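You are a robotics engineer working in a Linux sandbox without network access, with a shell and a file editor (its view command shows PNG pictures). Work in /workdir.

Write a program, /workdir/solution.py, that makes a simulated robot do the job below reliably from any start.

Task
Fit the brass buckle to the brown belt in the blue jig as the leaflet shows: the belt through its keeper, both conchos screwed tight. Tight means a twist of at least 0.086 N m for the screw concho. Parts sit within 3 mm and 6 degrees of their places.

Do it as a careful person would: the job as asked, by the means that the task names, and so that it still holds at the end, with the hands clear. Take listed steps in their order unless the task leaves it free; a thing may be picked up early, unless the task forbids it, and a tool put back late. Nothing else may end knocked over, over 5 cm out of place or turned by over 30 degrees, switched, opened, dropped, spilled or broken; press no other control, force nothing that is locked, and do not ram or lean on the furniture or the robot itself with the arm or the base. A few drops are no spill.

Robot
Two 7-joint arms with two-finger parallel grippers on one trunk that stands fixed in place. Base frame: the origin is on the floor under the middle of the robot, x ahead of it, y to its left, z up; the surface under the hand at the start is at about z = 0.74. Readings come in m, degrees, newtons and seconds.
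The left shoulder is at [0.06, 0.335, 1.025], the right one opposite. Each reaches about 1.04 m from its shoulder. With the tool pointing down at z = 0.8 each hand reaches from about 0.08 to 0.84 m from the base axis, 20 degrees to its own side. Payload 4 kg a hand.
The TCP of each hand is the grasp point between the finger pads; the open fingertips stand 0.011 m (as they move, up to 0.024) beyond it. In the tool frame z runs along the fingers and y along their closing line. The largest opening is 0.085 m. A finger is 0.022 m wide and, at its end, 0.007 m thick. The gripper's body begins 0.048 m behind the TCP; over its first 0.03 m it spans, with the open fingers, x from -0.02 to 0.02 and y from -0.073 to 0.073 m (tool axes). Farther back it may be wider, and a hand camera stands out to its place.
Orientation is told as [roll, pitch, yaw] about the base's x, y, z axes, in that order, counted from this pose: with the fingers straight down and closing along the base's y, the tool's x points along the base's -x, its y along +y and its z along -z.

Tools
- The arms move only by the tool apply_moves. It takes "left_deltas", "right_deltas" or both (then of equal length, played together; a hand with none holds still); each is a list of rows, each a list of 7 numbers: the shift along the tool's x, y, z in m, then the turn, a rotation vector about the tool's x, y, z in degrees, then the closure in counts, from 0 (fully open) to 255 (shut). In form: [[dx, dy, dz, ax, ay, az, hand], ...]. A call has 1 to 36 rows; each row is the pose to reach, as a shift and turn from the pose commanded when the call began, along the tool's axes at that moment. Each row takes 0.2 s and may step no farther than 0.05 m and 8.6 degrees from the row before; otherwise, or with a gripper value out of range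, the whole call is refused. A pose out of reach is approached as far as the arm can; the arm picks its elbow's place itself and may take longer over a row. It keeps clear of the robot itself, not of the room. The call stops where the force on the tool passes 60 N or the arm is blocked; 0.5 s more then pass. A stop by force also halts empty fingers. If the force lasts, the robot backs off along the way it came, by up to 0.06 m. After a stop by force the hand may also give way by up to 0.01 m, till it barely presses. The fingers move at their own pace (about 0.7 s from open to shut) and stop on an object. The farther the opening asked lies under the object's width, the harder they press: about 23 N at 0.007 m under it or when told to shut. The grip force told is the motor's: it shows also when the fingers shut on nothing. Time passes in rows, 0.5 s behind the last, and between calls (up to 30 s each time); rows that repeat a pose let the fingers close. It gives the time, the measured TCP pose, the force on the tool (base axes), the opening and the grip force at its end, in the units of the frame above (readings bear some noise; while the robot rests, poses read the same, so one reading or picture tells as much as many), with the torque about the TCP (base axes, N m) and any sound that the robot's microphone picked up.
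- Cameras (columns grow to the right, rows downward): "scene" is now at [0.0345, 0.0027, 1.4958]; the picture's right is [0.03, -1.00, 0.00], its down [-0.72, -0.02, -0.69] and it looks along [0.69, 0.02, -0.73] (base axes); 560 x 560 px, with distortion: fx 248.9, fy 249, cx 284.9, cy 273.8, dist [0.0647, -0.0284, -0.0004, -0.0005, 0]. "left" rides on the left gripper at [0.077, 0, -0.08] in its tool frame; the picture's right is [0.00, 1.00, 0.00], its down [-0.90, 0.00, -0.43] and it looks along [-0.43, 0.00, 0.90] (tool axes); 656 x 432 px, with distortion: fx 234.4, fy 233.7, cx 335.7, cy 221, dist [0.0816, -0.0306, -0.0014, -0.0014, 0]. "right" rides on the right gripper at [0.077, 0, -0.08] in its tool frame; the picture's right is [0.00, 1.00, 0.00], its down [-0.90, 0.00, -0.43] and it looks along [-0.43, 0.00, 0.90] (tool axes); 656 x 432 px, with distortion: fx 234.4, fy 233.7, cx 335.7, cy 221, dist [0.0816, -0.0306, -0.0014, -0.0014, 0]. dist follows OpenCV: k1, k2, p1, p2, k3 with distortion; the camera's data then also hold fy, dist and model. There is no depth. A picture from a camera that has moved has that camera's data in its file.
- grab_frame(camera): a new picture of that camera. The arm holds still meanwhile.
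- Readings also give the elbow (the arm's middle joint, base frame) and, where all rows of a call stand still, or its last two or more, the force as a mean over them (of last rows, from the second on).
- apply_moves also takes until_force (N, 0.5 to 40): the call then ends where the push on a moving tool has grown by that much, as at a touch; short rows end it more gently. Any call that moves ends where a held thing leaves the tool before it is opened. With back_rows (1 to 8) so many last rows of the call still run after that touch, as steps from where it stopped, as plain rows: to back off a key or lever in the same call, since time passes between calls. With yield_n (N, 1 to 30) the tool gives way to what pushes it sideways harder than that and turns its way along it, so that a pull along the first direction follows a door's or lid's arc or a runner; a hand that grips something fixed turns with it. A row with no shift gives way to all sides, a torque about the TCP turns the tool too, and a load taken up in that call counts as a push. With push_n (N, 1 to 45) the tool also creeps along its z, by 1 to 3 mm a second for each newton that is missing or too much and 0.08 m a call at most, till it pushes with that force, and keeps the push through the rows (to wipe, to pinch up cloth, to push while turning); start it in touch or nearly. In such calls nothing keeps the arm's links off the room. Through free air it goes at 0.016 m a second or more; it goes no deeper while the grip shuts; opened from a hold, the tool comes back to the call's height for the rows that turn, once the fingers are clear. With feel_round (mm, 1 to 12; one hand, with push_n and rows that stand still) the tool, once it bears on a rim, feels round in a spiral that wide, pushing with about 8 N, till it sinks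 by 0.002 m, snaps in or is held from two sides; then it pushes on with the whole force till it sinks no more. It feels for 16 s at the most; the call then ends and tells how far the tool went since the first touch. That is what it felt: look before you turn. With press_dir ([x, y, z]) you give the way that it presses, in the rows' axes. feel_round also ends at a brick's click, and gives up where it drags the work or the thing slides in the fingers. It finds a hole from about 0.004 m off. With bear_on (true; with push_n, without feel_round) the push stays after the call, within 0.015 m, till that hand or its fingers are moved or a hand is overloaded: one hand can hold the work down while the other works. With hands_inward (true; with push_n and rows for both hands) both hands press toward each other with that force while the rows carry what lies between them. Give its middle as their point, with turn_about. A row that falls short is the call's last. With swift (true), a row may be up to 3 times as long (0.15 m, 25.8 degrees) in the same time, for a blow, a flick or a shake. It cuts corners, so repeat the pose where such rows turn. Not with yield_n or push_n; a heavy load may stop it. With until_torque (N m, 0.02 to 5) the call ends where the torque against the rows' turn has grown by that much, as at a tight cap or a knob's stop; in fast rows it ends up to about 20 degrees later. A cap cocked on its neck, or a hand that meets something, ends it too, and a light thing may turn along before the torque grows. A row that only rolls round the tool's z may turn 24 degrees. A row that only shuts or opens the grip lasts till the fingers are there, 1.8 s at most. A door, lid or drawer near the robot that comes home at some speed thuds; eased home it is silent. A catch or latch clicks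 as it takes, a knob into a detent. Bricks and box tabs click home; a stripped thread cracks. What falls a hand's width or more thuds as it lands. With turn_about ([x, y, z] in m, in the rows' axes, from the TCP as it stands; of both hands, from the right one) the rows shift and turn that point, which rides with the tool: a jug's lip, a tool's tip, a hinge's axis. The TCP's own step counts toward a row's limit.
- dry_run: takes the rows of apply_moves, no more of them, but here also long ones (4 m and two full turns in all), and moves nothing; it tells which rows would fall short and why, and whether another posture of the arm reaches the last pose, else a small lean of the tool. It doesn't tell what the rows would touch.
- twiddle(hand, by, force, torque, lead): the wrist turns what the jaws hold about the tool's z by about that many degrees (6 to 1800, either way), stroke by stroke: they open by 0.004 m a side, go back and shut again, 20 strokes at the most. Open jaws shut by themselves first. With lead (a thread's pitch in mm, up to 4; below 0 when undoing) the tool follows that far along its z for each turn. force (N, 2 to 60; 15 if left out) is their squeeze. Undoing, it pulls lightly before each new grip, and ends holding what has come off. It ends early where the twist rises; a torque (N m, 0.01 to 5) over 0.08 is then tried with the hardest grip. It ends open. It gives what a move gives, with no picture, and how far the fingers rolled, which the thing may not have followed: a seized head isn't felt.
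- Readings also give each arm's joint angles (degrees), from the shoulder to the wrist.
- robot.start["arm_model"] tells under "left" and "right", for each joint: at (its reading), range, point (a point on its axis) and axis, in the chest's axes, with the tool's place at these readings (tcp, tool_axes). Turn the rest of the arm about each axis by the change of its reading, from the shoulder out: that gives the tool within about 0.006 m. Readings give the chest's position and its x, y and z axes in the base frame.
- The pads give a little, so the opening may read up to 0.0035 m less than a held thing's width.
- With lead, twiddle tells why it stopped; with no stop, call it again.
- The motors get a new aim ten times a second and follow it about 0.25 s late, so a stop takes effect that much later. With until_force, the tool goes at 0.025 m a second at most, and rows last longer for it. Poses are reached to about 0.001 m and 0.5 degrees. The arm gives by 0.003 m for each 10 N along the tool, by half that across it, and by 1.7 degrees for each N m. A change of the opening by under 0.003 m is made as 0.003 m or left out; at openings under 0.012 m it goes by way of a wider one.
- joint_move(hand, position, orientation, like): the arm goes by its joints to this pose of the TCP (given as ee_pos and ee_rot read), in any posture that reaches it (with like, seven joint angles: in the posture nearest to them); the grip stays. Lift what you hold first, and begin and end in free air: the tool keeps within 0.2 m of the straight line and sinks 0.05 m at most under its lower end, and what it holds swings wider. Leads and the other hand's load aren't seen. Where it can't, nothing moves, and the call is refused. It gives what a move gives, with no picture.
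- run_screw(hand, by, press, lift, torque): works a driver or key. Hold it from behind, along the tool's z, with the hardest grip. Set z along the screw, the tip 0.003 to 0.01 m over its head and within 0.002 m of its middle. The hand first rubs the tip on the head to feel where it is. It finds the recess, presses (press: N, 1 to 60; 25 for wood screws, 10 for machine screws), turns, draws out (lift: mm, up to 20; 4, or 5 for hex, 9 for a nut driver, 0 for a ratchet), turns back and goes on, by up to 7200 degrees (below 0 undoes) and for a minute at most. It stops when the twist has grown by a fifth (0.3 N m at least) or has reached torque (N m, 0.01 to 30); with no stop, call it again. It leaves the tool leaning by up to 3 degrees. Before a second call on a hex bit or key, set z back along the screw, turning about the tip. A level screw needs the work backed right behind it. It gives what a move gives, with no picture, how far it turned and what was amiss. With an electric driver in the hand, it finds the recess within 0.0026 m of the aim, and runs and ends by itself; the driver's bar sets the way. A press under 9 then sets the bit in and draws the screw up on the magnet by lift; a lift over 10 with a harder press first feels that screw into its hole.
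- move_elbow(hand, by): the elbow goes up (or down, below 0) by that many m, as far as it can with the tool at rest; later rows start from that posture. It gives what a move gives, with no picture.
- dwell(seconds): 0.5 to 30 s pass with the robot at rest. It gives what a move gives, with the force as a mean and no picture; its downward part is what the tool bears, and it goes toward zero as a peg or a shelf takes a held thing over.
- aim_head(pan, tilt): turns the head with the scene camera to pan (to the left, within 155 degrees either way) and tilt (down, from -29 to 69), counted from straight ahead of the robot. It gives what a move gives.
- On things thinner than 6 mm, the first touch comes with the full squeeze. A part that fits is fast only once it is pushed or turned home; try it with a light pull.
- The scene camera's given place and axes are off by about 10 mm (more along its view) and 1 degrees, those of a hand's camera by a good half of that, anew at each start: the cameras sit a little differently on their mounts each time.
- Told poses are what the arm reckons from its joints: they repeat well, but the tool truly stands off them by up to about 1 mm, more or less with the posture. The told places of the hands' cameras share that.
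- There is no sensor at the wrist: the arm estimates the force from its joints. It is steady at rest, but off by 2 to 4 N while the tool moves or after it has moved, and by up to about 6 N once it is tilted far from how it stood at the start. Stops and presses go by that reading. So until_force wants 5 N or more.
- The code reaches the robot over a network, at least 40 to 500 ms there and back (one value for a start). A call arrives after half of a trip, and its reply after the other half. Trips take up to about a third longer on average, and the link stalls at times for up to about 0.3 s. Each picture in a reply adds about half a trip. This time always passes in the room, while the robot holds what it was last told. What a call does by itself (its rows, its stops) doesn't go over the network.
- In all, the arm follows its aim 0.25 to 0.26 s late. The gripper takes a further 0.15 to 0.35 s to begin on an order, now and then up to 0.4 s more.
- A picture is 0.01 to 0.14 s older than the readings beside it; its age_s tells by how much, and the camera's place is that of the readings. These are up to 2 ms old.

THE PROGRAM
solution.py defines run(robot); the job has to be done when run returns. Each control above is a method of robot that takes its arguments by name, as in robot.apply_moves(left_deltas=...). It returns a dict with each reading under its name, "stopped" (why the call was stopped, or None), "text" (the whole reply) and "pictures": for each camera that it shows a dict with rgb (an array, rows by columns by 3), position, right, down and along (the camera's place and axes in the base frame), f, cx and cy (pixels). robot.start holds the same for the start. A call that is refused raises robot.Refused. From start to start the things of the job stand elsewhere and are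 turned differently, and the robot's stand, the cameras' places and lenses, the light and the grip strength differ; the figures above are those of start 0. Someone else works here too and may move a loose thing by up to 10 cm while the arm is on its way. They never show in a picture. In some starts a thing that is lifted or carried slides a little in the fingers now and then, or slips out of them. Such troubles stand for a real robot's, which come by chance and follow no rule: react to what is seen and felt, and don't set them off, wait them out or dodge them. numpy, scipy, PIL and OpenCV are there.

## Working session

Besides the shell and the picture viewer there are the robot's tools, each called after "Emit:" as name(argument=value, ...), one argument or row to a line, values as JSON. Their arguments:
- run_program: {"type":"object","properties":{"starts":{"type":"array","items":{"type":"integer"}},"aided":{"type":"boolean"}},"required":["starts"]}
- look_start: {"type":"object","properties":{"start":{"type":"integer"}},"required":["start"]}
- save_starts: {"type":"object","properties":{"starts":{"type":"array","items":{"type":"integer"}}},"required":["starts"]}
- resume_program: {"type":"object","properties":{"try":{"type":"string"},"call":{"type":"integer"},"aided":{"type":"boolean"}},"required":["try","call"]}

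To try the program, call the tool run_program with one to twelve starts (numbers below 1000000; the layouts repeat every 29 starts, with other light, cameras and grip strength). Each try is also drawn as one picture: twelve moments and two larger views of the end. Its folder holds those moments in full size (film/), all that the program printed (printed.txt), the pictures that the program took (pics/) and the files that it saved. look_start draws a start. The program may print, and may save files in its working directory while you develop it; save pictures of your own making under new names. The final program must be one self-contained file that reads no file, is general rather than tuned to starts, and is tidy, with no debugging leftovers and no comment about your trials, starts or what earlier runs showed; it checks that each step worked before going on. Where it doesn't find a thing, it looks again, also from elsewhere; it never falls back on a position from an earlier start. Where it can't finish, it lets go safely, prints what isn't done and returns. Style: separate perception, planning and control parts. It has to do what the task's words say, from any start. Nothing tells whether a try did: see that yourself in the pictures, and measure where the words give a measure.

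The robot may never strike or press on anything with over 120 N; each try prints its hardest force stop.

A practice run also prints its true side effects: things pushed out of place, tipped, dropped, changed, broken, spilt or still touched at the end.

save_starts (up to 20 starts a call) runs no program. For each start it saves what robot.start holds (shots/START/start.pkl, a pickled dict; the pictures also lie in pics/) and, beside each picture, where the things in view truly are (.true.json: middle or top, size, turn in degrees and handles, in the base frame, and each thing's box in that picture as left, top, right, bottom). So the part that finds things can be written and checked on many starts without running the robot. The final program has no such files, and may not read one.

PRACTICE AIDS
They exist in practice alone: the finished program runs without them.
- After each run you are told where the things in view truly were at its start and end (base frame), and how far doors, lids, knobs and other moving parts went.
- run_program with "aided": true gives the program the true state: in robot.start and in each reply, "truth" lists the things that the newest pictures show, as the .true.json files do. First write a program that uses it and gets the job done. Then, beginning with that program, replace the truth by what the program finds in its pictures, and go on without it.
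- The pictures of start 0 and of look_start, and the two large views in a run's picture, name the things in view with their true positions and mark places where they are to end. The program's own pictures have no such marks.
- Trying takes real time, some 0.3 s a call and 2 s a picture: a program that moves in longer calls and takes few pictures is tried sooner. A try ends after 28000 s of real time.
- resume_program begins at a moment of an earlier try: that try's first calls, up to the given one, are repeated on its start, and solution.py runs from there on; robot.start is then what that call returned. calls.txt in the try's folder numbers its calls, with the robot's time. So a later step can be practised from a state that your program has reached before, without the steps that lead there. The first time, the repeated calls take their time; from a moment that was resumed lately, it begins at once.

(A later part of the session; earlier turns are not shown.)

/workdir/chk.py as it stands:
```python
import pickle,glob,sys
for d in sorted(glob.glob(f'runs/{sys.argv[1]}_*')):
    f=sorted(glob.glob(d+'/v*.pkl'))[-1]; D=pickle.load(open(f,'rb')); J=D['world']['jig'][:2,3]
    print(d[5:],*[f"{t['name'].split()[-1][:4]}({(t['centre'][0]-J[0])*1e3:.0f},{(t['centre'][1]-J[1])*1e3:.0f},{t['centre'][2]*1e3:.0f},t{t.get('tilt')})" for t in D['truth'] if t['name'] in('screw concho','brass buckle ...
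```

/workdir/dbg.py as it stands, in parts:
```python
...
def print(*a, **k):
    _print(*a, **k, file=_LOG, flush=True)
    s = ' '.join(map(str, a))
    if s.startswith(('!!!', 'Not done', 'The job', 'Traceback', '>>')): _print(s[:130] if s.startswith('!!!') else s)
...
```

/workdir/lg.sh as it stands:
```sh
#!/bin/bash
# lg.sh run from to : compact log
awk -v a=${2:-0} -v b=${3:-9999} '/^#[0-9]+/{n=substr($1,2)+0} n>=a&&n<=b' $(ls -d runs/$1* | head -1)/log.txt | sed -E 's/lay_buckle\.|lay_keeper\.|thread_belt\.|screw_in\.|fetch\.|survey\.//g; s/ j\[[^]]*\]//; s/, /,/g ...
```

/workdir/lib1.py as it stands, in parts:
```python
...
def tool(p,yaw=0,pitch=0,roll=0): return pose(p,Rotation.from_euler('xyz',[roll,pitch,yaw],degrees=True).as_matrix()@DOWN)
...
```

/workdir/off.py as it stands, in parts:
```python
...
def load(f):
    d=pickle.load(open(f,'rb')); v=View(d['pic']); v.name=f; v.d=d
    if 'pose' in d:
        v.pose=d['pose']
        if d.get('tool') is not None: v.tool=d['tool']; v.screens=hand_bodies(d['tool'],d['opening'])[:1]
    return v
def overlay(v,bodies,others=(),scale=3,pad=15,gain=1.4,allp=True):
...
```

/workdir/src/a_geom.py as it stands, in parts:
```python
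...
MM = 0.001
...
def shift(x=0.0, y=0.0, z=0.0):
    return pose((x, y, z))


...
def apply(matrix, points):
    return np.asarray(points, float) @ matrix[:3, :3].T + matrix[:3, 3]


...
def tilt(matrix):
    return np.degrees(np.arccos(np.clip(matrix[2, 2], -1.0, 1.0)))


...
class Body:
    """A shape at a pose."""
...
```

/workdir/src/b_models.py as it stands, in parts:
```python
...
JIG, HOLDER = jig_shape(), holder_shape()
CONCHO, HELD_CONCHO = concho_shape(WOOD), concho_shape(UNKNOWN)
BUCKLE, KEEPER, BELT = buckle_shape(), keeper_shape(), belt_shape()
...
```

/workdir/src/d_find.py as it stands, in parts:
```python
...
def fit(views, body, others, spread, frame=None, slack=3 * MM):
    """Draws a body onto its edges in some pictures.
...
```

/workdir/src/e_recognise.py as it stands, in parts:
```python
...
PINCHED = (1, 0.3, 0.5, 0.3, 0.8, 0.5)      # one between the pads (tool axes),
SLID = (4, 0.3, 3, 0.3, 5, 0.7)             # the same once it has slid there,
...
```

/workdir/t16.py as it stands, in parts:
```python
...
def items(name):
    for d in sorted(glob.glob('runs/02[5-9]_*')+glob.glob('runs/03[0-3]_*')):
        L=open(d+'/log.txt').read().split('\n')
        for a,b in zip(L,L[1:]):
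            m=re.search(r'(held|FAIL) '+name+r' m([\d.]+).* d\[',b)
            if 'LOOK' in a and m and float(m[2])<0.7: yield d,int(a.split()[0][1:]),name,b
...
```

Emit:
run_program(
  starts=[90,98,99,100,101,102,103,104,105,106],
  aided=true,
)

```text
start 90: the program ran to its end; ended at 853 s after 288 calls; force stops 0; side effects: none; picture: runs/049_start90/film.png
truly, at the start (base frame, m): brass buckle middle [0.788, 0.283, 0.744], turned -172.0 degrees; belt keeper middle [0.583, 0.129, 0.747], turned 67.0 degrees; drilled belt strap middle [0.561, -0.13, 0.773], turned -124.0 degrees; screw concho middle [0.705, -0.214, 0.758], turned -90.0 degrees; screw concho middle [0.705, -0.266, 0.758], turned -90.0 degrees
truly, at the end (base frame, m): brass buckle middle [0.705, 0.052, 0.765], turned -90.0 degrees; belt keeper middle [0.705, -0.038, 0.769], turned 90.0 degrees; drilled belt strap middle [0.705, -0.031, 0.797], turned -90.0 degrees; screw concho middle [0.705, 0.042, 0.77], turned 30.0 degrees; screw concho middle [0.705, -0.002, 0.77], turned -17.0 degrees; thumb nut middle [0.605, 0.55, 0.747], turned -90.0 degrees; thumb nut middle [0.605, 0.475, 0.747], turned -90.0 degrees; stop pin middle [0.68, 0.545, 0.761], turned -90.0 degrees; drive punch middle [0.77, 0.567, 0.782], turned -90.0 degrees; drive punch middle [0.77, 0.531, 0.782], turned -90.0 degrees; drive punch middle [0.77, 0.495, 0.782], turned -90.0 degrees; drive punch middle [0.77, 0.459, 0.782], turned -90.0 degrees
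truly, parts that move: brass buckle prong turns from 0 (shut) to 75 (open) degrees: -0 at the start, -0 to -0 on the way, -0 at the end
!!! TROUBLE at 36: stopped in row 6 (left hand): the held thing left the tool; the commanded pose is now the measured one
!!! TROUBLE at 67: the keeper is no longer where it was seen
!!! TROUBLE at 81: stopped in row 8 (right hand): the held thing left the tool; the commanded pose is now the measured one
!!! TROUBLE at 105: stopped in row 14 (left hand): the held thing left the tool; the commanded pose is now the measured one
!!! TROUBLE at 122: stopped in row 10 (right hand): the held thing left the tool; the commanded pose is now the measured one
The job is done.

start 98: the program ran to its end; ended at 716 s after 208 calls; force stops 0; side effects: none; picture: runs/049_start98/film.png
truly, at the start (base frame, m): brass buckle middle [0.581, 0.131, 0.744], turned 86.0 degrees; belt keeper middle [0.513, -0.071, 0.747], turned -24.0 degrees; drilled belt strap middle [0.619, -0.145, 0.773], turned -86.0 degrees; screw concho middle [0.705, -0.264, 0.758], turned -90.0 degrees; screw concho middle [0.705, -0.316, 0.758], turned -90.0 degrees; brass buckle prong middle [0.578, 0.087, 0.751], turned to -0.0 degrees (shut 0.0, open 75.0); thumb nut middle [0.605, 0.425, 0.747], turned -90.0 degrees; drive punch middle [0.77, 0.373, 0.782], turned -90.0 degrees; drive punch middle [0.77, 0.409, 0.782], turned -90.0 degrees
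truly, at the end (base frame, m): brass buckle middle [0.705, 0.002, 0.765], turned -89.0 degrees; belt keeper middle [0.705, -0.088, 0.769], turned -90.0 degrees; drilled belt strap middle [0.705, -0.079, 0.797], turned -89.0 degrees; screw concho middle [0.705, -0.008, 0.77], turned 38.0 degrees; screw concho middle [0.705, -0.052, 0.77], turned 32.0 degrees; thumb nut middle [0.605, 0.5, 0.747], turned -90.0 degrees; thumb nut middle [0.605, 0.425, 0.747], turned -90.0 degrees; stop pin middle [0.68, 0.495, 0.761], turned -90.0 degrees; drive punch middle [0.77, 0.517, 0.782], turned -90.0 degrees; drive punch middle [0.77, 0.481, 0.782], turned -90.0 degrees; drive punch middle [0.77, 0.445, 0.782], turned -90.0 degrees
truly, parts that move: brass buckle prong turns from 0 (shut) to 75 (open) degrees: -0 at the start, -0 to -0 on the way, -0 at the end
!!! TROUBLE at 54: the keeper is no longer where it was seen
The job is done.

start 99: the program ran to its end; ended at 787 s after 233 calls; force stops 0; side effects: none; picture: runs/049_start99/film.png
truly, at the start (base frame, m): brass buckle middle [0.685, 0.352, 0.744], turned 61.0 degrees; belt keeper middle [0.771, 0.191, 0.747], turned -144.0 degrees; drilled belt strap middle [0.526, 0.019, 0.773], turned -67.0 degrees; screw concho middle [0.705, -0.164, 0.758], turned -90.0 degrees; screw concho middle [0.705, -0.216, 0.758], turned -90.0 degrees; brass buckle prong middle [0.664, 0.313, 0.751], turned to -0.0 degrees (shut 0.0, open 75.0)
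truly, at the end (base frame, m): brass buckle middle [0.705, 0.102, 0.765], turned -90.0 degrees; belt keeper middle [0.705, 0.011, 0.769], turned 90.0 degrees; drilled belt strap middle [0.705, 0.02, 0.797], turned -90.0 degrees; screw concho middle [0.705, 0.092, 0.77], turned 34.0 degrees; screw concho middle [0.705, 0.048, 0.77], turned 29.0 degrees; thumb nut middle [0.605, 0.525, 0.747], turned -90.0 degrees; thumb nut middle [0.605, 0.6, 0.747], turned -90.0 degrees; stop pin middle [0.68, 0.595, 0.761], turned -90.0 degrees; drive punch middle [0.77, 0.545, 0.782], turned -90.0 degrees; drive punch middle [0.77, 0.581, 0.782], turned -90.0 degrees; drive punch middle [0.77, 0.509, 0.782], turned -90.0 degrees; drive punch middle [0.77, 0.617, 0.782], turned -90.0 degrees; drive punch middle [0.77, 0.473, 0.782], turned -90.0 degrees
truly, parts that move: brass buckle prong turns from 0 (shut) to 75 (open) degrees: -0 at the start, -0 to -0 on the way, -0 at the end
The job is done.

start 100: the program ran to its end; ended at 642 s after 209 calls; force stops 0; side effects: none; picture: runs/049_start100/film.png
truly, at the start (base frame, m): brass buckle middle [0.632, 0.353, 0.744], turned -14.0 degrees; belt keeper middle [0.744, 0.378, 0.747], turned -11.0 degrees; drilled belt strap middle [0.515, 0.06, 0.773], turned -100.0 degrees; screw concho middle [0.705, -0.114, 0.758], turned -90.0 degrees; screw concho middle [0.705, -0.166, 0.758], turned -90.0 degrees; brass buckle prong middle [0.589, 0.363, 0.751], turned to -0.0 degrees (shut 0.0, open 75.0); thumb nut middle [0.605, 0.575, 0.747], turned -90.0 degrees; drive punch middle [0.77, 0.523, 0.782], turned -90.0 degrees; drive punch middle [0.77, 0.559, 0.782], turned -90.0 degrees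; thumb nut middle [0.605, 0.65, 0.747], turned -90.0 degrees; drive punch middle [0.77, 0.595, 0.782], turned -90.0 degrees; stop pin middle [0.68, 0.645, 0.761], turned -90.0 degrees; drive punch middle [0.77, 0.631, 0.782], turned -90.0 degrees
truly, at the end (base frame, m): brass buckle middle [0.705, 0.152, 0.765], turned -90.0 degrees; belt keeper middle [0.705, 0.062, 0.769], turned -89.0 degrees; drilled belt strap middle [0.706, 0.069, 0.797], turned -89.0 degrees; screw concho middle [0.705, 0.142, 0.77], turned 4.0 degrees; screw concho middle [0.705, 0.098, 0.77], turned 28.0 degrees; thumb nut middle [0.605, 0.575, 0.747], turned -90.0 degrees; thumb nut middle [0.605, 0.65, 0.747], turned -90.0 degrees; stop pin middle [0.68, 0.645, 0.761], turned -90.0 degrees; drive punch middle [0.77, 0.559, 0.782], turned -90.0 degrees; drive punch middle [0.77, 0.595, 0.782], turned -90.0 degrees; drive punch middle [0.77, 0.523, 0.782], turned -90.0 degrees; drive punch middle [0.77, 0.631, 0.782], turned -90.0 degrees; drive punch middle [0.77, 0.667, 0.782], turned -90.0 degrees
truly, parts that move: brass buckle prong turns from 0 (shut) to 75 (open) degrees: -0 at the start, -0 to -0 on the way, -0 at the end
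The job is done.

start 101: the program ran to its end; ended at 646 s after 201 calls; force stops 0; side effects: none; picture: runs/049_start101/film.png
truly, at the start (base frame, m): brass buckle middle [0.51, 0.078, 0.744], turned -25.0 degrees; belt keeper middle [0.615, 0.188, 0.747], turned 64.0 degrees; drilled belt strap middle [0.551, -0.211, 0.773], turned -102.0 degrees; screw concho middle [0.655, -0.264, 0.758], turned -90.0 degrees; screw concho middle [0.655, -0.316, 0.758], turned -90.0 degrees; brass buckle prong middle [0.47, 0.097, 0.751], turned to -0.0 degrees (shut 0.0, open 75.0)
truly, at the end (base frame, m): brass buckle middle [0.655, 0.002, 0.765], turned -89.0 degrees; belt keeper middle [0.655, -0.088, 0.769], turned -90.0 degrees; drilled belt strap middle [0.656, -0.08, 0.797], turned -90.0 degrees; screw concho middle [0.655, -0.052, 0.77], turned 17.0 degrees; thumb nut middle [0.555, 0.5, 0.747], turned -90.0 degrees; thumb nut middle [0.555, 0.425, 0.747], turned -90.0 degrees; drive punch middle [0.72, 0.517, 0.782], turned -90.0 degrees; drive punch middle [0.72, 0.445, 0.782], turned -90.0 degrees
truly, parts that move: brass buckle prong turns from 0 (shut) to 75 (open) degrees: -0 at the start, -0 to -0 on the way, -0 at the end
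The job is done.

start 102: the program ran to its end; ended at 672 s after 213 calls; force stops 0; side effects: none; picture: runs/049_start102/film.png
truly, at the start (base frame, m): brass buckle middle [0.628, 0.256, 0.744], turned -1.0 degrees; belt keeper middle [0.668, 0.001, 0.747], turned -2.0 degrees; drilled belt strap middle [0.56, 0.018, 0.773], turned -84.0 degrees; screw concho middle [0.755, -0.164, 0.758], turned -90.0 degrees; screw concho middle [0.755, -0.216, 0.758], turned -90.0 degrees; brass buckle prong middle [0.584, 0.257, 0.751], turned to -0.0 degrees (shut 0.0, open 75.0); thumb nut middle [0.655, 0.525, 0.747], turned -90.0 degrees
truly, at the end (base frame, m): brass buckle middle [0.755, 0.102, 0.765], turned -90.0 degrees; belt keeper middle [0.755, 0.011, 0.769], turned -90.0 degrees; drilled belt strap middle [0.755, 0.02, 0.797], turned -90.0 degrees; screw concho middle [0.755, 0.092, 0.77], turned 31.0 degrees; screw concho middle [0.755, 0.048, 0.77], turned 24.0 degrees; thumb nut middle [0.655, 0.525, 0.747], turned -90.0 degrees; thumb nut middle [0.655, 0.6, 0.747], turned -90.0 degrees; stop pin middle [0.73, 0.595, 0.761], turned -90.0 degrees
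truly, parts that move: brass buckle prong turns from 0 (shut) to 75 (open) degrees: -0 at the start, -0 to -0 on the way, -0 at the end
The job is done.

start 103: the program ran to its end; ended at 761 s after 236 calls; force stops 0; side effects: none; picture: runs/049_start103/film.png
truly, at the start (base frame, m): brass buckle middle [0.668, 0.402, 0.744], turned 62.0 degrees; belt keeper middle [0.737, 0.253, 0.747], turned 3.0 degrees; drilled belt strap middle [0.588, 0.023, 0.773], turned -112.0 degrees; screw concho middle [0.705, -0.164, 0.758], turned -90.0 degrees; screw concho middle [0.705, -0.216, 0.758], turned -90.0 degrees; brass buckle prong middle [0.648, 0.362, 0.751], turned to -0.0 degrees (shut 0.0, open 75.0); thumb nut middle [0.605, 0.525, 0.747], turned -90.0 degrees; drive punch middle [0.77, 0.473, 0.782], turned -90.0 degrees
truly, at the end (base frame, m): brass buckle middle [0.705, 0.102, 0.765], turned -89.0 degrees; belt keeper middle [0.705, 0.011, 0.769], turned -90.0 degrees; drilled belt strap middle [0.705, 0.02, 0.797], turned -90.0 degrees; screw concho middle [0.705, 0.092, 0.77], turned 30.0 degrees; screw concho middle [0.705, 0.048, 0.77], turned 35.0 degrees; thumb nut middle [0.605, 0.525, 0.747], turned -90.0 degrees; thumb nut middle [0.605, 0.6, 0.747], turned -90.0 degrees; drive punch middle [0.77, 0.617, 0.782], turned -90.0 degrees
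truly, parts that move: brass buckle prong turns from 0 (shut) to 75 (open) degrees: -0 at the start, -0 to -0 on the way, -0 at the end
!!! TROUBLE at 48: stopped in row 8 (left hand): the held thing left the tool; the commanded pose is now the measured one
!!! TROUBLE at 79: the keeper is no longer where it was seen
The job is done.

start 104: the program ran to its end; ended at 1790 s after 626 calls; force stops 0; side effects: none; picture: runs/049_start104/film.png
truly, at the start (base frame, m): brass buckle middle [0.56, 0.117, 0.744], turned 130.0 degrees; belt keeper middle [0.636, 0.286, 0.747], turned -98.0 degrees; drilled belt strap middle [0.558, -0.137, 0.773], turned -98.0 degrees; screw concho middle [0.705, -0.214, 0.758], turned -90.0 degrees; screw concho middle [0.705, -0.266, 0.758], turned -90.0 degrees; brass buckle prong middle [0.588, 0.083, 0.751], turned to -0.0 degrees (shut 0.0, open 75.0); thumb nut middle [0.605, 0.475, 0.747], turned -90.0 degrees; drive punch middle [0.77, 0.423, 0.782], turned -90.0 degrees; drive punch middle [0.77, 0.459, 0.782], turned -90.0 degrees; thumb nut middle [0.605, 0.55, 0.747], turned -90.0 degrees; buckle leaflet middle [0.899, 0.094, 0.873], turned -72.0 degrees; drive punch middle [0.77, 0.495, 0.782], turned -90.0 degrees; stop pin middle [0.68, 0.545, 0.761], turned -90.0 degrees
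truly, at the end (base frame, m): brass buckle middle [0.705, 0.052, 0.765], turned -89.0 degrees; belt keeper middle [0.705, -0.038, 0.769], turned 90.0 degrees; drilled belt strap middle [0.706, -0.03, 0.797], turned -89.0 degrees; screw concho middle [0.705, 0.042, 0.77], turned 34.0 degrees; screw concho middle [0.705, -0.002, 0.77], turned -62.0 degrees; thumb nut middle [0.605, 0.55, 0.747], turned -90.0 degrees; thumb nut middle [0.605, 0.475, 0.747], turned -90.0 degrees
truly, parts that move: brass buckle prong turns from 0 (shut) to 75 (open) degrees: -0 at the start, -0 to -0 on the way, -0 at the end
!!! TROUBLE at 61: stopped in row 10 (left hand): the held thing left the tool; the commanded pose is now the measured one
!!! TROUBLE at 80: the keeper is no longer where it was seen
!!! TROUBLE at 140: the belt could not be lined up
!!! TROUBLE at 143: the right arm fell short
!!! TROUBLE at 199: stopped in row 16 (left hand): the held thing left the tool; the commanded pose is now the measured one
!!! TROUBLE at 202: stopped in row 5 (left hand): the held thing left the tool; the commanded pose is now the measured one
!!! TROUBLE at 227: stopped in row 6 (left hand): the held thing left the tool; the commanded pose is now the measured one
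!!! TROUBLE at 251: stopped in row 10 (left hand): the held thing left the tool; the commanded pose is now the measured one
!!! TROUBLE at 307: the keeper is not seen to lie right in the jig
!!! TROUBLE at 345: stopped in row 12 (right hand): the held thing left the tool; the commanded pose is now the measured one
!!! TROUBLE at 402: the belt is no longer where it was seen
!!! TROUBLE at 446: stopped in row 20 (right hand): the held thing left the tool; the commanded pose is now the measured one
!!! TROUBLE at 563: stopped in row 18 (right hand): the held thing left the tool; the commanded pose is now the measured one
The job is done.

start 105: the program ran to its end; ended at 774 s after 257 calls; force stops 0; side effects: none; picture: runs/049_start105/film.png
truly, at the start (base frame, m): brass buckle middle [0.655, 0.195, 0.744], turned 122.0 degrees; belt keeper middle [0.644, 0.064, 0.747], turned 139.0 degrees; drilled belt strap middle [0.563, -0.091, 0.773], turned -96.0 degrees; screw concho middle [0.755, -0.264, 0.758], turned -90.0 degrees; screw concho middle [0.755, -0.316, 0.758], turned -90.0 degrees; brass buckle prong middle [0.679, 0.157, 0.751], turned to -0.0 degrees (shut 0.0, open 75.0)
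truly, at the end (base frame, m): brass buckle middle [0.755, 0.002, 0.765], turned -90.0 degrees; belt keeper middle [0.755, -0.088, 0.769], turned -90.0 degrees; drilled belt strap middle [0.755, -0.08, 0.797], turned -90.0 degrees; screw concho middle [0.755, -0.008, 0.77], turned 42.0 degrees; screw concho middle [0.755, -0.052, 0.77], turned 37.0 degrees; thumb nut middle [0.655, 0.5, 0.747], turned -90.0 degrees; thumb nut middle [0.655, 0.425, 0.747], turned -90.0 degrees; stop pin middle [0.73, 0.495, 0.761], turned -90.0 degrees
truly, parts that move: brass buckle prong turns from 0 (shut) to 75 (open) degrees: -0 at the start, -0 to -0 on the way, -0 at the end
!!! TROUBLE at 46: stopped in row 13 (left hand): the held thing left the tool; the commanded pose is now the measured one
!!! TROUBLE at 121: stopped in row 17 (right hand): the held thing left the tool; the commanded pose is now the measured one
The job is done.

start 106: the program ran to its end; ended at 650 s after 212 calls; force stops 0; side effects: none; picture: runs/049_start106/film.png
truly, at the start (base frame, m): brass buckle middle [0.69, 0.305, 0.744], turned 77.0 degrees; belt keeper middle [0.569, 0.106, 0.747], turned -12.0 degrees; drilled belt strap middle [0.602, -0.083, 0.773], turned -97.0 degrees; screw concho middle [0.755, -0.214, 0.758], turned -90.0 degrees; screw concho middle [0.755, -0.266, 0.758], turned -90.0 degrees; brass buckle prong middle [0.68, 0.262, 0.751], turned to -0.0 degrees (shut 0.0, open 75.0); thumb nut middle [0.655, 0.475, 0.747], turned -90.0 degrees; drive punch middle [0.82, 0.423, 0.782], turned -90.0 degrees; thumb nut middle [0.655, 0.55, 0.747], turned -90.0 degrees
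truly, at the end (base frame, m): brass buckle middle [0.755, 0.052, 0.765], turned -90.0 degrees; belt keeper middle [0.755, -0.038, 0.769], turned 90.0 degrees; drilled belt strap middle [0.754, -0.03, 0.797], turned -90.0 degrees; screw concho middle [0.755, 0.042, 0.77], turned 42.0 degrees; screw concho middle [0.755, -0.002, 0.77], turned 32.0 degrees; thumb nut middle [0.655, 0.55, 0.747], turned -90.0 degrees; thumb nut middle [0.655, 0.475, 0.747], turned -90.0 degrees; stop pin middle [0.73, 0.545, 0.761], turned -90.0 degrees
truly, parts that move: brass buckle prong turns from 0 (shut) to 75 (open) degrees: -0 at the start, -0 to -0 on the way, -0 at the end
The job is done.
```

```bash
cd /workdir; python3 chk.py 049; W=215 ./lg.sh 049_start104 112 165 | cut -c1-215 | head -75
```

```text
049_start100 buck(1,52,765,t0) keep(1,-38,769,t0) stra(2,-31,797,t0) conc(1,42,770,t0) conc(1,-2,770,t0)
049_start101 buck(-0,52,765,t0) keep(-0,-38,769,t0) stra(1,-30,797,t0) conc(-0,42,770,t0) conc(-0,-2,770,t0)
049_start102 buck(0,51,765,t0) keep(0,-40,769,t0) stra(0,-31,797,t0) conc(0,41,770,t0) conc(0,-3,770,t0)
049_start103 buck(1,51,765,t0) keep(1,-40,769,t0) stra(1,-31,797,t0) conc(1,41,770,t0) conc(1,-3,770,t0)
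049_start104 buck(-0,52,765,t0) keep(-0,-38,769,t0) stra(1,-30,797,t0) conc(-0,42,770,t0) conc(-0,-2,770,t0)
049_start105 buck(0,51,765,t0) keep(0,-39,769,t0) stra(0,-31,797,t0) conc(0,41,770,t0) conc(0,-3,770,t0)
049_start106 buck(-0,52,765,t0) keep(-0,-38,769,t0) stra(-1,-30,797,t0) conc(-0,42,770,t0) conc(-0,-2,770,t0)
049_start90 buck(-1,52,765,t0) keep(-1,-38,769,t180) stra(-1,-31,797,t0) conc(-1,42,770,t0) conc(-1,-2,770,t0)
049_start98 buck(1,52,765,t0) keep(1,-38,769,t0) stra(1,-29,797,t0) conc(1,42,770,t0) conc(1,-2,770,t0)
049_start99 buck(-0,53,765,t0) keep(-0,-38,769,t0) stra(-0,-29,797,t0) conc(-0,43,770,t0) conc(-0,-1,770,t0)
     search holder 0.66 [706.0,-239.5,740.0] h90.6 t0.0;
     fit  holder m0.87 c0.69 [705.8,-239.8,740.2] h90.1 t0.0 moved 0.4/0.5
     fit  concho m1.00 c1.00 [705.5,-213.8,756.2] h90.1 t0.0 moved 0.2/0.0 | true [0.705,-0.214] z0.749 h-90.0 t0
     fit  concho m1.00 c1.00 [705.9,-265.7,756.2] h90.1 t0.0 moved 0.1/0.0 | true [0.705,-0.266] z0.749 h-90.0 t0
=== STEP after call 112: hunt belt
#113 344s r hunt.sight.view_of.travel [473.8,-170.0,866.5] [0.2,20.1,-158.9] F[1.3,-1.9,0.7] o60.3/0
     search belt 0.84 [558.1,-136.6,740.0] h-98.6 t0.0; 0.59 [556.3,-154.7,740.0] h85.3 t0.0;
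     fit  belt m0.99 c0.91 [558.2,-137.3,739.8] h-98.0 t0.2 moved 0.7/0.6 | true [0.558,-0.137] z0.74 h-98.0 t0
     FAIL belt m0.35 c0.65 [558.7,-137.6,739.8] h82.2 t0.0 moved 1.6/0.8 | true [0.558,-0.137] z0.74 h-98.0 t0
     FAIL belt m0.38 c0.72 [556.6,-154.5,739.0] h82.4 t0.1 moved 1.1/2.9 | true [0.558,-0.137] z0.74 h-98.0 t0
     fit  belt m0.99 c0.91 [558.2,-137.3,739.8] h-98.0 t0.2 moved 18.1/3.3 | true [0.558,-0.137] z0.74 h-98.0 t0
=== STEP after call 114: move_on belt
     plan belt FINAL[r f82 p33 r0 w32/50 c0.6 d0 [558.1,-137.3,740.0] h-98.0 t0.0][r f90 p33 r0 w32/50 c0.5 d0 [705.5,-29.1,764.0] h-90.0 t0.2] 0s
#116 352s r move_on.pick.travel [547.6,-209.2,843.4] [-0.1,33.1,-98.0] F[1.6,-1.0,2.1] o50.5/0
     fit  belt m0.97 c0.95 [558.4,-137.2,739.1] h-98.0 t0.1 moved 1.0/0.1 | true [0.558,-0.137] z0.74 h-98.0 t0
     again [558.4,-137.2,740.0] h-98.0 t0.1 | true [0.558,-0.137] z0.74 h-98.0 t0
#118 353s r move_on.pick.move [548.6,-209.2,843.5] [-0.1,33.1,-98.0] F[1.6,-0.7,0.7] o50.5/0
#119 358s r move_on.pick.feel [548.6,-209.1,782.9] [-0.1,33.1,-98.0] F[0.3,-2.5,2.1] o50.5/0
     short 0.1
#121 362s r move_on.carry.move [548.2,-208.9,801.2] [-0.1,33.0,-98.0] F[0.3,-2.0,-0.9] o31.9/27
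     held belt m0.87 [558.4,-137.4,757.3] h-98.0 t0.1 d[-0.7,0.6,0.1] | true [0.558,-0.138] z0.758 h-98.0 t0
#123 366s r move_on.carry.travel [705.1,-223.6,838.7] [0.4,28.8,-89.8] F[0.9,-0.3,1.2] o31.9/27
     held belt m0.78 [705.4,-154.7,790.4] h-89.9 t4.0 d[-0.4,0.1,0.1] | true [0.705,-0.152] z0.783 h-90.0 t4
     fit  jig m0.92 c0.92 [705.5,1.3,738.6] h-90.0 t0.3 moved 1.5/0.1
#125 368s r move_on.line_up.move [705.5,-222.7,821.8] [-0.2,28.7,-90.0] F[1.7,-1.4,0.3] o31.9/27
     held belt m0.79 [705.5,-154.0,773.0] h-89.9 t4.4 d[-0.4,0.2,-0.1] | true [0.705,-0.151] z0.766 h-90.0 t4
     fit  jig m0.94 c0.91 [705.3,1.1,739.0] h-90.0 t0.2 moved 0.5/0.0
#127 372s r move_on.slide_belt.feel [705.0,-191.4,814.5] [0.1,30.7,-90.0] F[0.5,-1.0,-1.4] o31.9/27
     short -0.3
     held belt m0.85 [705.1,-120.8,767.8] h-89.9 t2.3 d[-0.5,0.6,0.0] | true [0.705,-0.119] z0.764 h-90.0 t2
     fit  jig m0.95 c0.91 [705.3,1.2,739.1] h-90.0 t0.2 moved 0.1/0.0
#129 374s r move_on.line_up.move [705.1,-191.6,815.3] [0.1,30.7,-90.0] F[0.5,-1.4,-1.4] o31.9/27
#130 377s r move_on.slide_belt.feel [705.6,-169.7,812.9] [0.0,32.4,-90.0] F[0.3,-3.5,2.3] o31.9/26
     short 1.2
     held belt m0.81 [705.5,-98.2,769.3] h-90.1 t0.7 d[-1.6,0.4,1.2] | true [0.705,-0.098] z0.762 h-90.0 t2
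     fit  jig m0.97 c0.92 [705.7,1.4,739.4] h-90.0 t0.2 moved 0.6/0.0
#132 379s r move_on.line_up.move [705.5,-167.6,813.3] [0.2,31.2,-90.0] F[-0.2,-3.6,4.1] o31.9/27
     held belt m0.75 [705.4,-96.4,770.0] h-90.2 t1.2 d[-1.9,0.3,3.0] | true [0.705,-0.096] z0.761 h-90.0 t3
     fit  jig m0.94 c0.92 [705.6,1.2,739.2] h-90.0 t0.1 moved 0.3/0.1
#134 381s r move_on.line_up.move [706.4,-166.8,812.7] [0.4,29.5,-89.9] F[-0.3,-3.2,6.2] o31.9/27
     held belt m0.83 [706.3,-94.7,771.4] h-89.9 t3.4 d[0.0,0.3,3.9] | true [0.706,-0.096] z0.759 h-90.0 t5
     fit  jig m0.88 c0.92 [705.6,0.9,739.3] h-90.0 t0.2 moved 0.3/0.0
#136 383s r move_on.line_up.move [706.3,-167.8,812.0] [0.4,25.0,-90.0] F[0.2,-4.6,5.1] o31.9/27
     held belt m0.71 [706.5,-98.3,770.7] h-90.3 t4.6 d[-2.2,-0.2,5.7] | true [0.706,-0.098] z0.754 h-90.0 t9
     fit  jig m0.82 c0.90 [705.5,0.6,739.4] h-90.0 t0.2 moved 0.3/0.1
#138 385s r move_on.line_up.move [705.8,-163.0,815.3] [1.3,19.8,-89.4] F[1.2,-4.4,6.9] o31.9/27
     held belt m0.83 [706.2,-95.2,770.2] h-89.9 t1.8 d[0.9,0.6,2.3] | true [0.705,-0.095] z0.759 h-90.0 t4
     fit  jig m0.93 c0.93 [705.7,0.5,739.4] h-90.0 t0.2 moved 0.3/0.1
#140 387s r move_on.line_up.move [705.9,-163.6,814.6] [0.8,17.2,-89.5] F[0.8,-2.0,7.0] o31.9/26
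!!! TROUBLE at 140: the belt could not be lined up
the belt could not be lined up
=== STEP after call 140: recover
#141 388s r recover.free_hand [705.8,-163.5,814.6] [0.8,17.2,-89.5] F[0.6,-2.1,6.9] o31.9/27
#142 394s r recover.free_hand.lay_down.slide_belt.feel [705.5,-163.8,814.1] [0.8,17.3,-89.5] F[0.2,-2.6,7.9] o31.9/26
     short -0.1
#143 396s r recover.free_hand.lay_down.slide_belt.feel [703.5,-184.9,812.2] [0.4,15.7,-89.6] F[1.3,-1.6,0.3] o31.9/27
!!! TROUBLE at 143: the right arm fell short
the right arm fell short
#144 398s r recover.free_hand.touch_down.feel [703.6,-184.1,810.9] [0.4,15.7,-89.6] F[0.9,-1.9,2.6] o31.9/27 stopped in row 6 (right hand): force
#145 400s r recover.free_hand.touch_down.feel [703.7,-184.6,810.9] [0.4,15.7,-89.6] F[0.8,-1.8,2.5] o31.9/26 stopped in row 6 (right hand): force
     short 16.8
#147 403s r recover.free_hand.rise.move [703.2,-184.9,841.1] [0.4,15.7,-89.6] F[0.8,-0.2,-0.6] o41.5/0
=== STEP after call 147: hunt belt
#149 408s r hunt.sight.view_of.travel [619.8,-145.7,865.8] [-0.1,20.2,-161.8] F[-0.5,-2.6,0.1] o60.9/0
     search belt 0.53 [708.6,-85.5,740.0] h-92.0 t0.0; 0.53 [708.6,-86.0,740.0] h-92.0 t0.0;
     FAIL belt m0.11 c0.77 [706.9,-84.4,739.9] h-90.3 t0.0 moved 2.0/1.7 | true [0.702,-0.117] z0.75 h-89.0 t11
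     FAIL belt m0.17 c0.48 [712.3,-85.2,740.0] h87.1 t0.0 moved 3.8/0.9 | true [0.702,-0.117] z0.75 h-89.0 t11
     FAIL belt m0.22 c0.85 [698.8,-95.7,740.3] h-85.5 t0.0 moved 13.9/6.5 | true [0.702,-0.117] z0.75 h-89.0 t11
     FAIL belt m0.18 c0.48 [712.9,-87.4,740.1] h86.5 t0.0 moved 4.7/1.5 | true [0.702,-0.117] z0.75 h-89.0 t11
     leads [[712.0,-135.0],[708.0,-22.0]]
#151 413s r hunt.sight.views_round.view_of.travel [612.0,-164.6,942.7] [0.3,19.9,-163.3] F[0.7,-0.6,-0.1] o60.9/0
#153 415s r hunt.sight.views_round.view_of.travel [642.8,-302.1,939.1] [-0.1,20.0,-163.4] F[0.4,-0.6,0.4] o60.9/0
#155 418s r hunt.sight.views_round.view_of.travel [544.2,-185.7,917.6] [-0.1,20.0,-163.4] F[2.0,0.1,2.2] o60.9/0
#157 421s r hunt.sight.views_round.view_of.travel [562.4,-33.7,938.5] [0.1,20.0,-163.4] F[0.6,1.5,0.4] o60.9/0
     fit  belt m0.86 c0.89 [702.7,-111.0,767.3] h-89.0 t10.6 moved 11.1/13.1 | true [0.702,-0.117] z0.75 h-89.0 t11
```

```bash
cd /workdir && cat mont.py | head -20; cat > t43.py <<'EOF'
exec(open('off.py').read())
ims=[]
for n in (128,131,135,137):
    v=load(f'runs/049_start104/v{n}.pkl'); w=v.d['world']
    t=[t for t in v.d['truth'] if 'strap' in t['name'] or 'keeper' in t['name']]; print(n,[(x['centre'],x.get('tilt'),x['foot_top_z'],x['size']) for x in t])
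    im=overlay(v,[Body(BELT,v.tool@v.d['load'])],scale=2,pad=None); ims.append(im[:, 350:1000])
cv2.imwrite('o.png',np.hstack([cv2.resize(i,None,fx=.7,fy=.7,interpolation=cv2.INTER_AREA) for i in ims]))
EOF
python3 t43.py
```

```text
import sys,cv2,numpy as np
def mont(files,cols,out,scale=1.0,crop=None):
    ims=[]
    for f in files:
        im=cv2.imread(f) if isinstance(f,str) else f
        if crop: im=im[crop[1]:crop[3],crop[0]:crop[2]]
        ims.append(cv2.resize(im,None,fx=scale,fy=scale,interpolation=cv2.INTER_CUBIC if scale>1 else cv2.INTER_AREA))
    h=max(i.shape[0] for i in ims);w=max(i.shape[1] for i in ims)
    rows=(len(ims)+cols-1)//cols
    M=np.zeros((rows*h,cols*w,3),np.uint8)
    for k,i in enumerate(ims):
        M[(k//cols)*h:(k//cols)*h+i.shape[0],(k%cols)*w:(k%cols)*w+i.shape[1]]=i
    cv2.imwrite(out,M)
if __name__=='__main__':
    mont(sys.argv[4:],int(sys.argv[2]),sys.argv[1],float(sys.argv[3]))
128 [([0.705, -0.038, 0.769], 0, [0.761, 0.776], [0.012, 0.039, 0.015]), ([0.705, -0.119, 0.802], 2, [0.764, 0.839], [0.199, 0.032, 0.066])]
131 [([0.705, -0.038, 0.769], 0, [0.761, 0.776], [0.012, 0.039, 0.015]), ([0.705, -0.098, 0.798], 2, [0.762, 0.835], [0.199, 0.032, 0.066])]
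135 [([0.705, -0.037, 0.771], 5, [0.763, 0.779], [0.012, 0.039, 0.015]), ([0.706, -0.096, 0.8], 5, [0.759, 0.842], [0.199, 0.032, 0.066])]
137 [([0.706, -0.038, 0.778], 9, [0.77, 0.786], [0.012, 0.039, 0.015]), ([0.706, -0.098, 0.803], 9, [0.754, 0.851], [0.199, 0.032, 0.066])]
```

View /workdir/o.png

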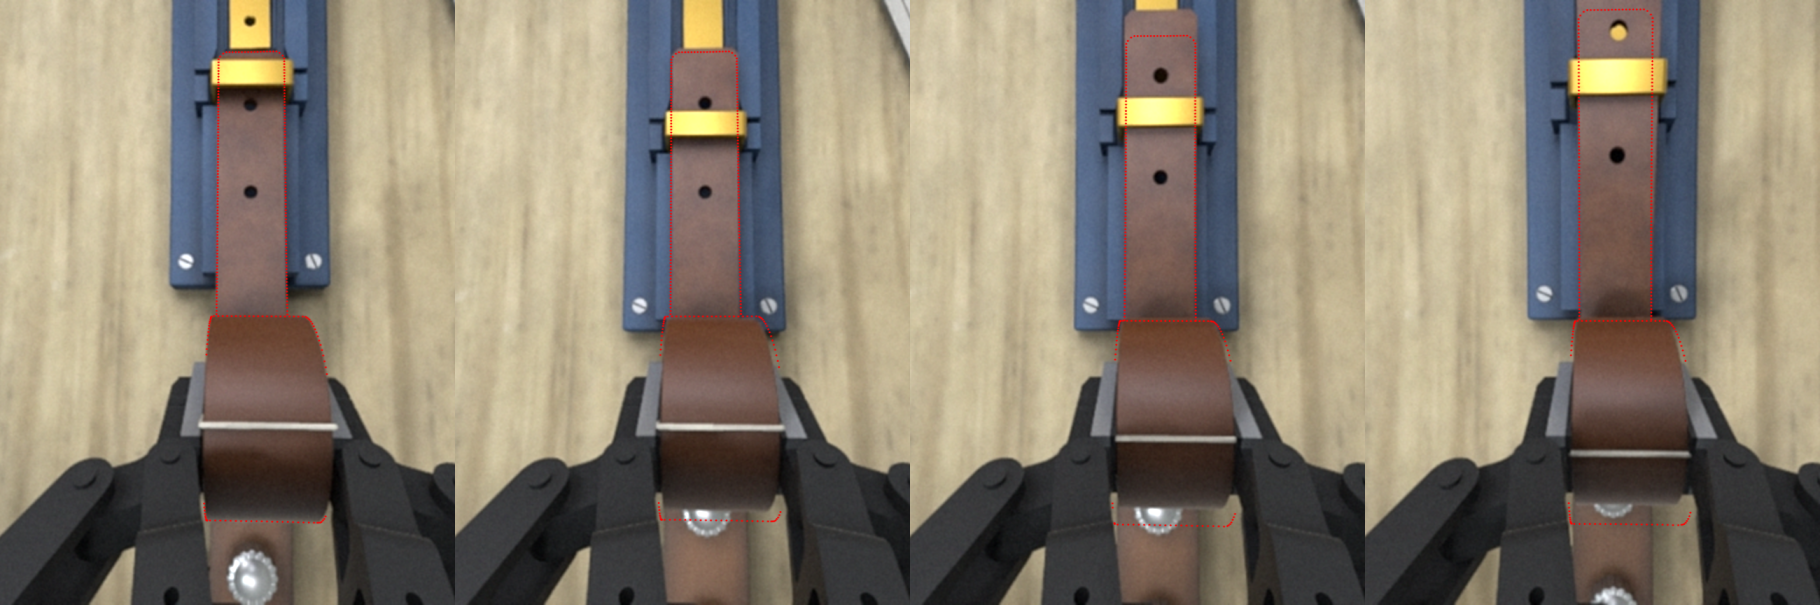

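```bash
cd /workdir && cat > t44.py <<'EOF'
exec(open('off.py').read())
import re
SH=dict(buckle=BUCKLE,keeper=KEEPER,belt=BELT,jig=JIG,holder=HOLDER)
def bodies(w): return [Body(SH.get(k,CONCHO),P) for k,P in w.items()]
def err(P,t):
    m=Body(BELT,P).middle; return f"dz{(m[2]-t['centre'][2])*1e3:+.1f} dy{(m[1]-t['centre'][1])*1e3:+.1f} t{tilt(P):.1f}"
for run,ns in (('049_start104',(122,124,126,128,131,133,135,137,139)),):
  for n in ns:
    v=load(f'runs/{run}/v{n:03d}.pkl'); w=v.d['world']; t=[t for t in v.d['truth'] if 'strap' in t['name']][0]
    if n==122: seated=v.d['load']
    tool=v.tool; pads,exp=tool@shift(z=15*MM),tool@seated; O=bodies(w)
    f=fit([v],Body(BELT,exp),O,PINCHED,pads); s=f"{n} true t{t['tilt']} | P m{f.match:.2f} {err(f.pose,t)}"
    for sunk in (0,4,8):
        g=fit([v],Body(BELT,shift(z=-sunk*MM)@exp),O,SLID,pads,6*MM); s+=f" | S{sunk} m{g.match:.2f} {err(g.pose,t)}"
    print(s)
EOF
OMP_NUM_THREADS=1 python3 t44.py
```

```text
122 true t0 | P m0.87 dz-0.7 dy+0.8 t0.1 | S0 m0.88 dz-0.8 dy+0.8 t0.1 | S4 m0.88 dz-0.9 dy+0.8 t0.2 | S8 m0.88 dz-0.9 dy+0.8 t0.2
124 true t4 | P m0.78 dz+0.2 dy-0.2 t4.0 | S0 m0.80 dz-0.4 dy-0.1 t4.2 | S4 m0.80 dz-0.8 dy+0.0 t4.1 | S8 m0.80 dz-0.9 dy+0.0 t4.1
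126 true t4 | P m0.79 dz-0.2 dy-0.2 t4.4 | S0 m0.78 dz-0.3 dy-0.2 t4.4 | S4 m0.77 dz-0.4 dy-0.2 t4.3 | S8 m0.80 dz-0.8 dy-0.1 t4.3
128 true t2 | P m0.85 dz-1.2 dy-0.3 t2.3 | S0 m0.86 dz-1.4 dy-0.3 t2.2 | S4 m0.85 dz-1.4 dy-0.3 t2.3 | S8 m0.86 dz-1.4 dy-0.3 t2.2
131 true t2 | P m0.81 dz+4.3 dy-0.3 t0.7 | S0 m0.93 dz+0.0 dy+0.7 t1.9 | S4 m0.93 dz-0.0 dy+0.7 t1.9 | S8 m0.93 dz-0.0 dy+0.7 t1.9
133 true t3 | P m0.75 dz+4.0 dy-0.8 t1.2 | S0 m0.94 dz-0.8 dy+0.5 t2.5 | S4 m0.94 dz-0.8 dy+0.5 t2.6 | S8 m0.94 dz-0.8 dy+0.4 t2.6
135 true t5 | P m0.83 dz+4.9 dy-0.4 t3.1 | S0 m0.91 dz-0.3 dy+0.9 t4.8 | S4 m0.91 dz-0.3 dy+0.9 t4.8 | S8 m0.94 dz-9.7 dy+0.8 t2.9
137 true t9 | P m0.58 dz-8.0 dy-3.8 t4.2 | S0 m0.91 dz-1.3 dy+0.0 t8.7 | S4 m0.91 dz-1.7 dy+0.0 t8.8 | S8 m0.91 dz-1.8 dy+0.0 t8.7
139 true t4 | P m0.48 dz-10.7 dy-3.1 t11.7 | S0 m0.95 dz-0.4 dy+0.3 t4.2 | S4 m0.95 dz-0.5 dy+0.3 t4.2 | S8 m0.96 dz-0.7 dy+0.4 t4.2
```

```bash
cd /workdir && cat > t45.py <<'EOF'
exec(open('off.py').read())
import re
SH=dict(buckle=BUCKLE,keeper=KEEPER,belt=BELT,jig=JIG,holder=HOLDER)
def bodies(w): return [Body(SH.get(k,CONCHO),P) for k,P in w.items()]
name=sys.argv[1]; shape=SH[name]; tn={'belt':'strap','buckle':'brass buckle'}[name]; R=[]
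for d in sorted(glob.glob('runs/04[389]_*')):
    if '048_start90' in d: continue
    for n in re.findall(r'#(\d+) LOOK .*\n +(?:held|FAIL) '+name+r' m[0-9.]+ (?:SLID )?\[',open(d+'/log.txt').read()):
        v=load(f'{d}/v{int(n):03d}.pkl'); t=[t for t in v.d['truth'] or [] if t['name'].endswith(tn) or (tn=='strap' and tn in t['name'])]
        if not t or v.d['load'] is None: continue
        t=t[0]; tool=v.tool; pads,exp=tool@shift(z=15*MM),tool@v.d['load']; O=bodies(v.d['world']); row=[]
        for sp,sl in ((PINCHED,3*MM),(SLID,6*MM)):
            f=fit([v],Body(shape,exp),O,sp,pads,sl); m=apply(f.pose,(0,0,0.033 if name=='belt' else 0.0043))
            row+=[f.match,(m[2]-t['centre'][2])*1e3,np.linalg.norm(m[:2]-t['centre'][:2])*1e3,tilt(f.pose)-t.get('tilt',0)]
        R.append((d[5:],n,row))
pickle.dump(R,open(f'held_{name}.pkl','wb'))
EOF
(OMP_NUM_THREADS=1 timeout 560 python3 t45.py belt & OMP_NUM_THREADS=1 timeout 560 python3 t45.py buckle; wait); cat > t46.py <<'EOF'
import pickle,numpy as np
for name in ('belt','buckle'):
    R=pickle.load(open(f'held_{name}.pkl','rb')); A=np.array([r[2] for r in R]); g=A[:,4]-A[:,0]; print(name,len(A))
    for lo,hi in ((-1,-.03),(-.03,.03),(.03,.06),(.06,.1),(.1,.15),(.15,1)):
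        B=A[(g>=lo)&(g<hi)]
        if len(B): print(f" gain {lo}..{hi} n{len(B)} P:",np.median(B[:,0]).round(2),'dz',np.mean(B[:,1]).round(1),np.std(B[:,1]).round(1),'xy',np.mean(B[:,2]).round(1),'t',np.sqrt(np.mean(B[:,3]**2)).round(1),"| S:",'dz',np.mean(B[:,5]).round(1),np.std(B[:,5]).round(1),'xy',np.mean(B[:,6]).round(1),'t',np.sqrt(np.mean(B[:,7]**2)).round(1))
EOF
python3 t46.py
```

```text
belt 229
 gain -1..-0.03 n20 P: 0.97 dz -0.3 0.5 xy 0.9 t 0.3 | S: dz 0.9 1.8 xy 1.0 t 1.4
 gain -0.03..0.03 n195 P: 0.85 dz -0.5 0.7 xy 0.9 t 0.4 | S: dz -0.5 0.8 xy 0.9 t 0.4
 gain 0.03..0.06 n5 P: 0.78 dz 0.5 1.9 xy 1.0 t 0.7 | S: dz -0.2 1.6 xy 0.7 t 0.9
 gain 0.06..0.1 n4 P: 0.81 dz 1.7 2.4 xy 0.9 t 1.1 | S: dz -0.7 0.7 xy 1.0 t 0.3
 gain 0.15..1 n5 P: 0.6 dz 6.1 4.9 xy 1.5 t 2.3 | S: dz -1.1 0.2 xy 1.0 t 0.3
buckle 124
 gain -1..-0.03 n2 P: 0.77 dz -1.3 0.7 xy 0.6 t 0.3 | S: dz 0.6 0.9 xy 1.1 t 2.4
 gain -0.03..0.03 n118 P: 0.78 dz -0.3 0.4 xy 0.9 t 0.4 | S: dz -0.3 0.5 xy 0.9 t 0.4
 gain 0.03..0.06 n4 P: 0.74 dz -0.2 0.4 xy 0.4 t 0.5 | S: dz -0.3 0.4 xy 0.5 t 1.4
```

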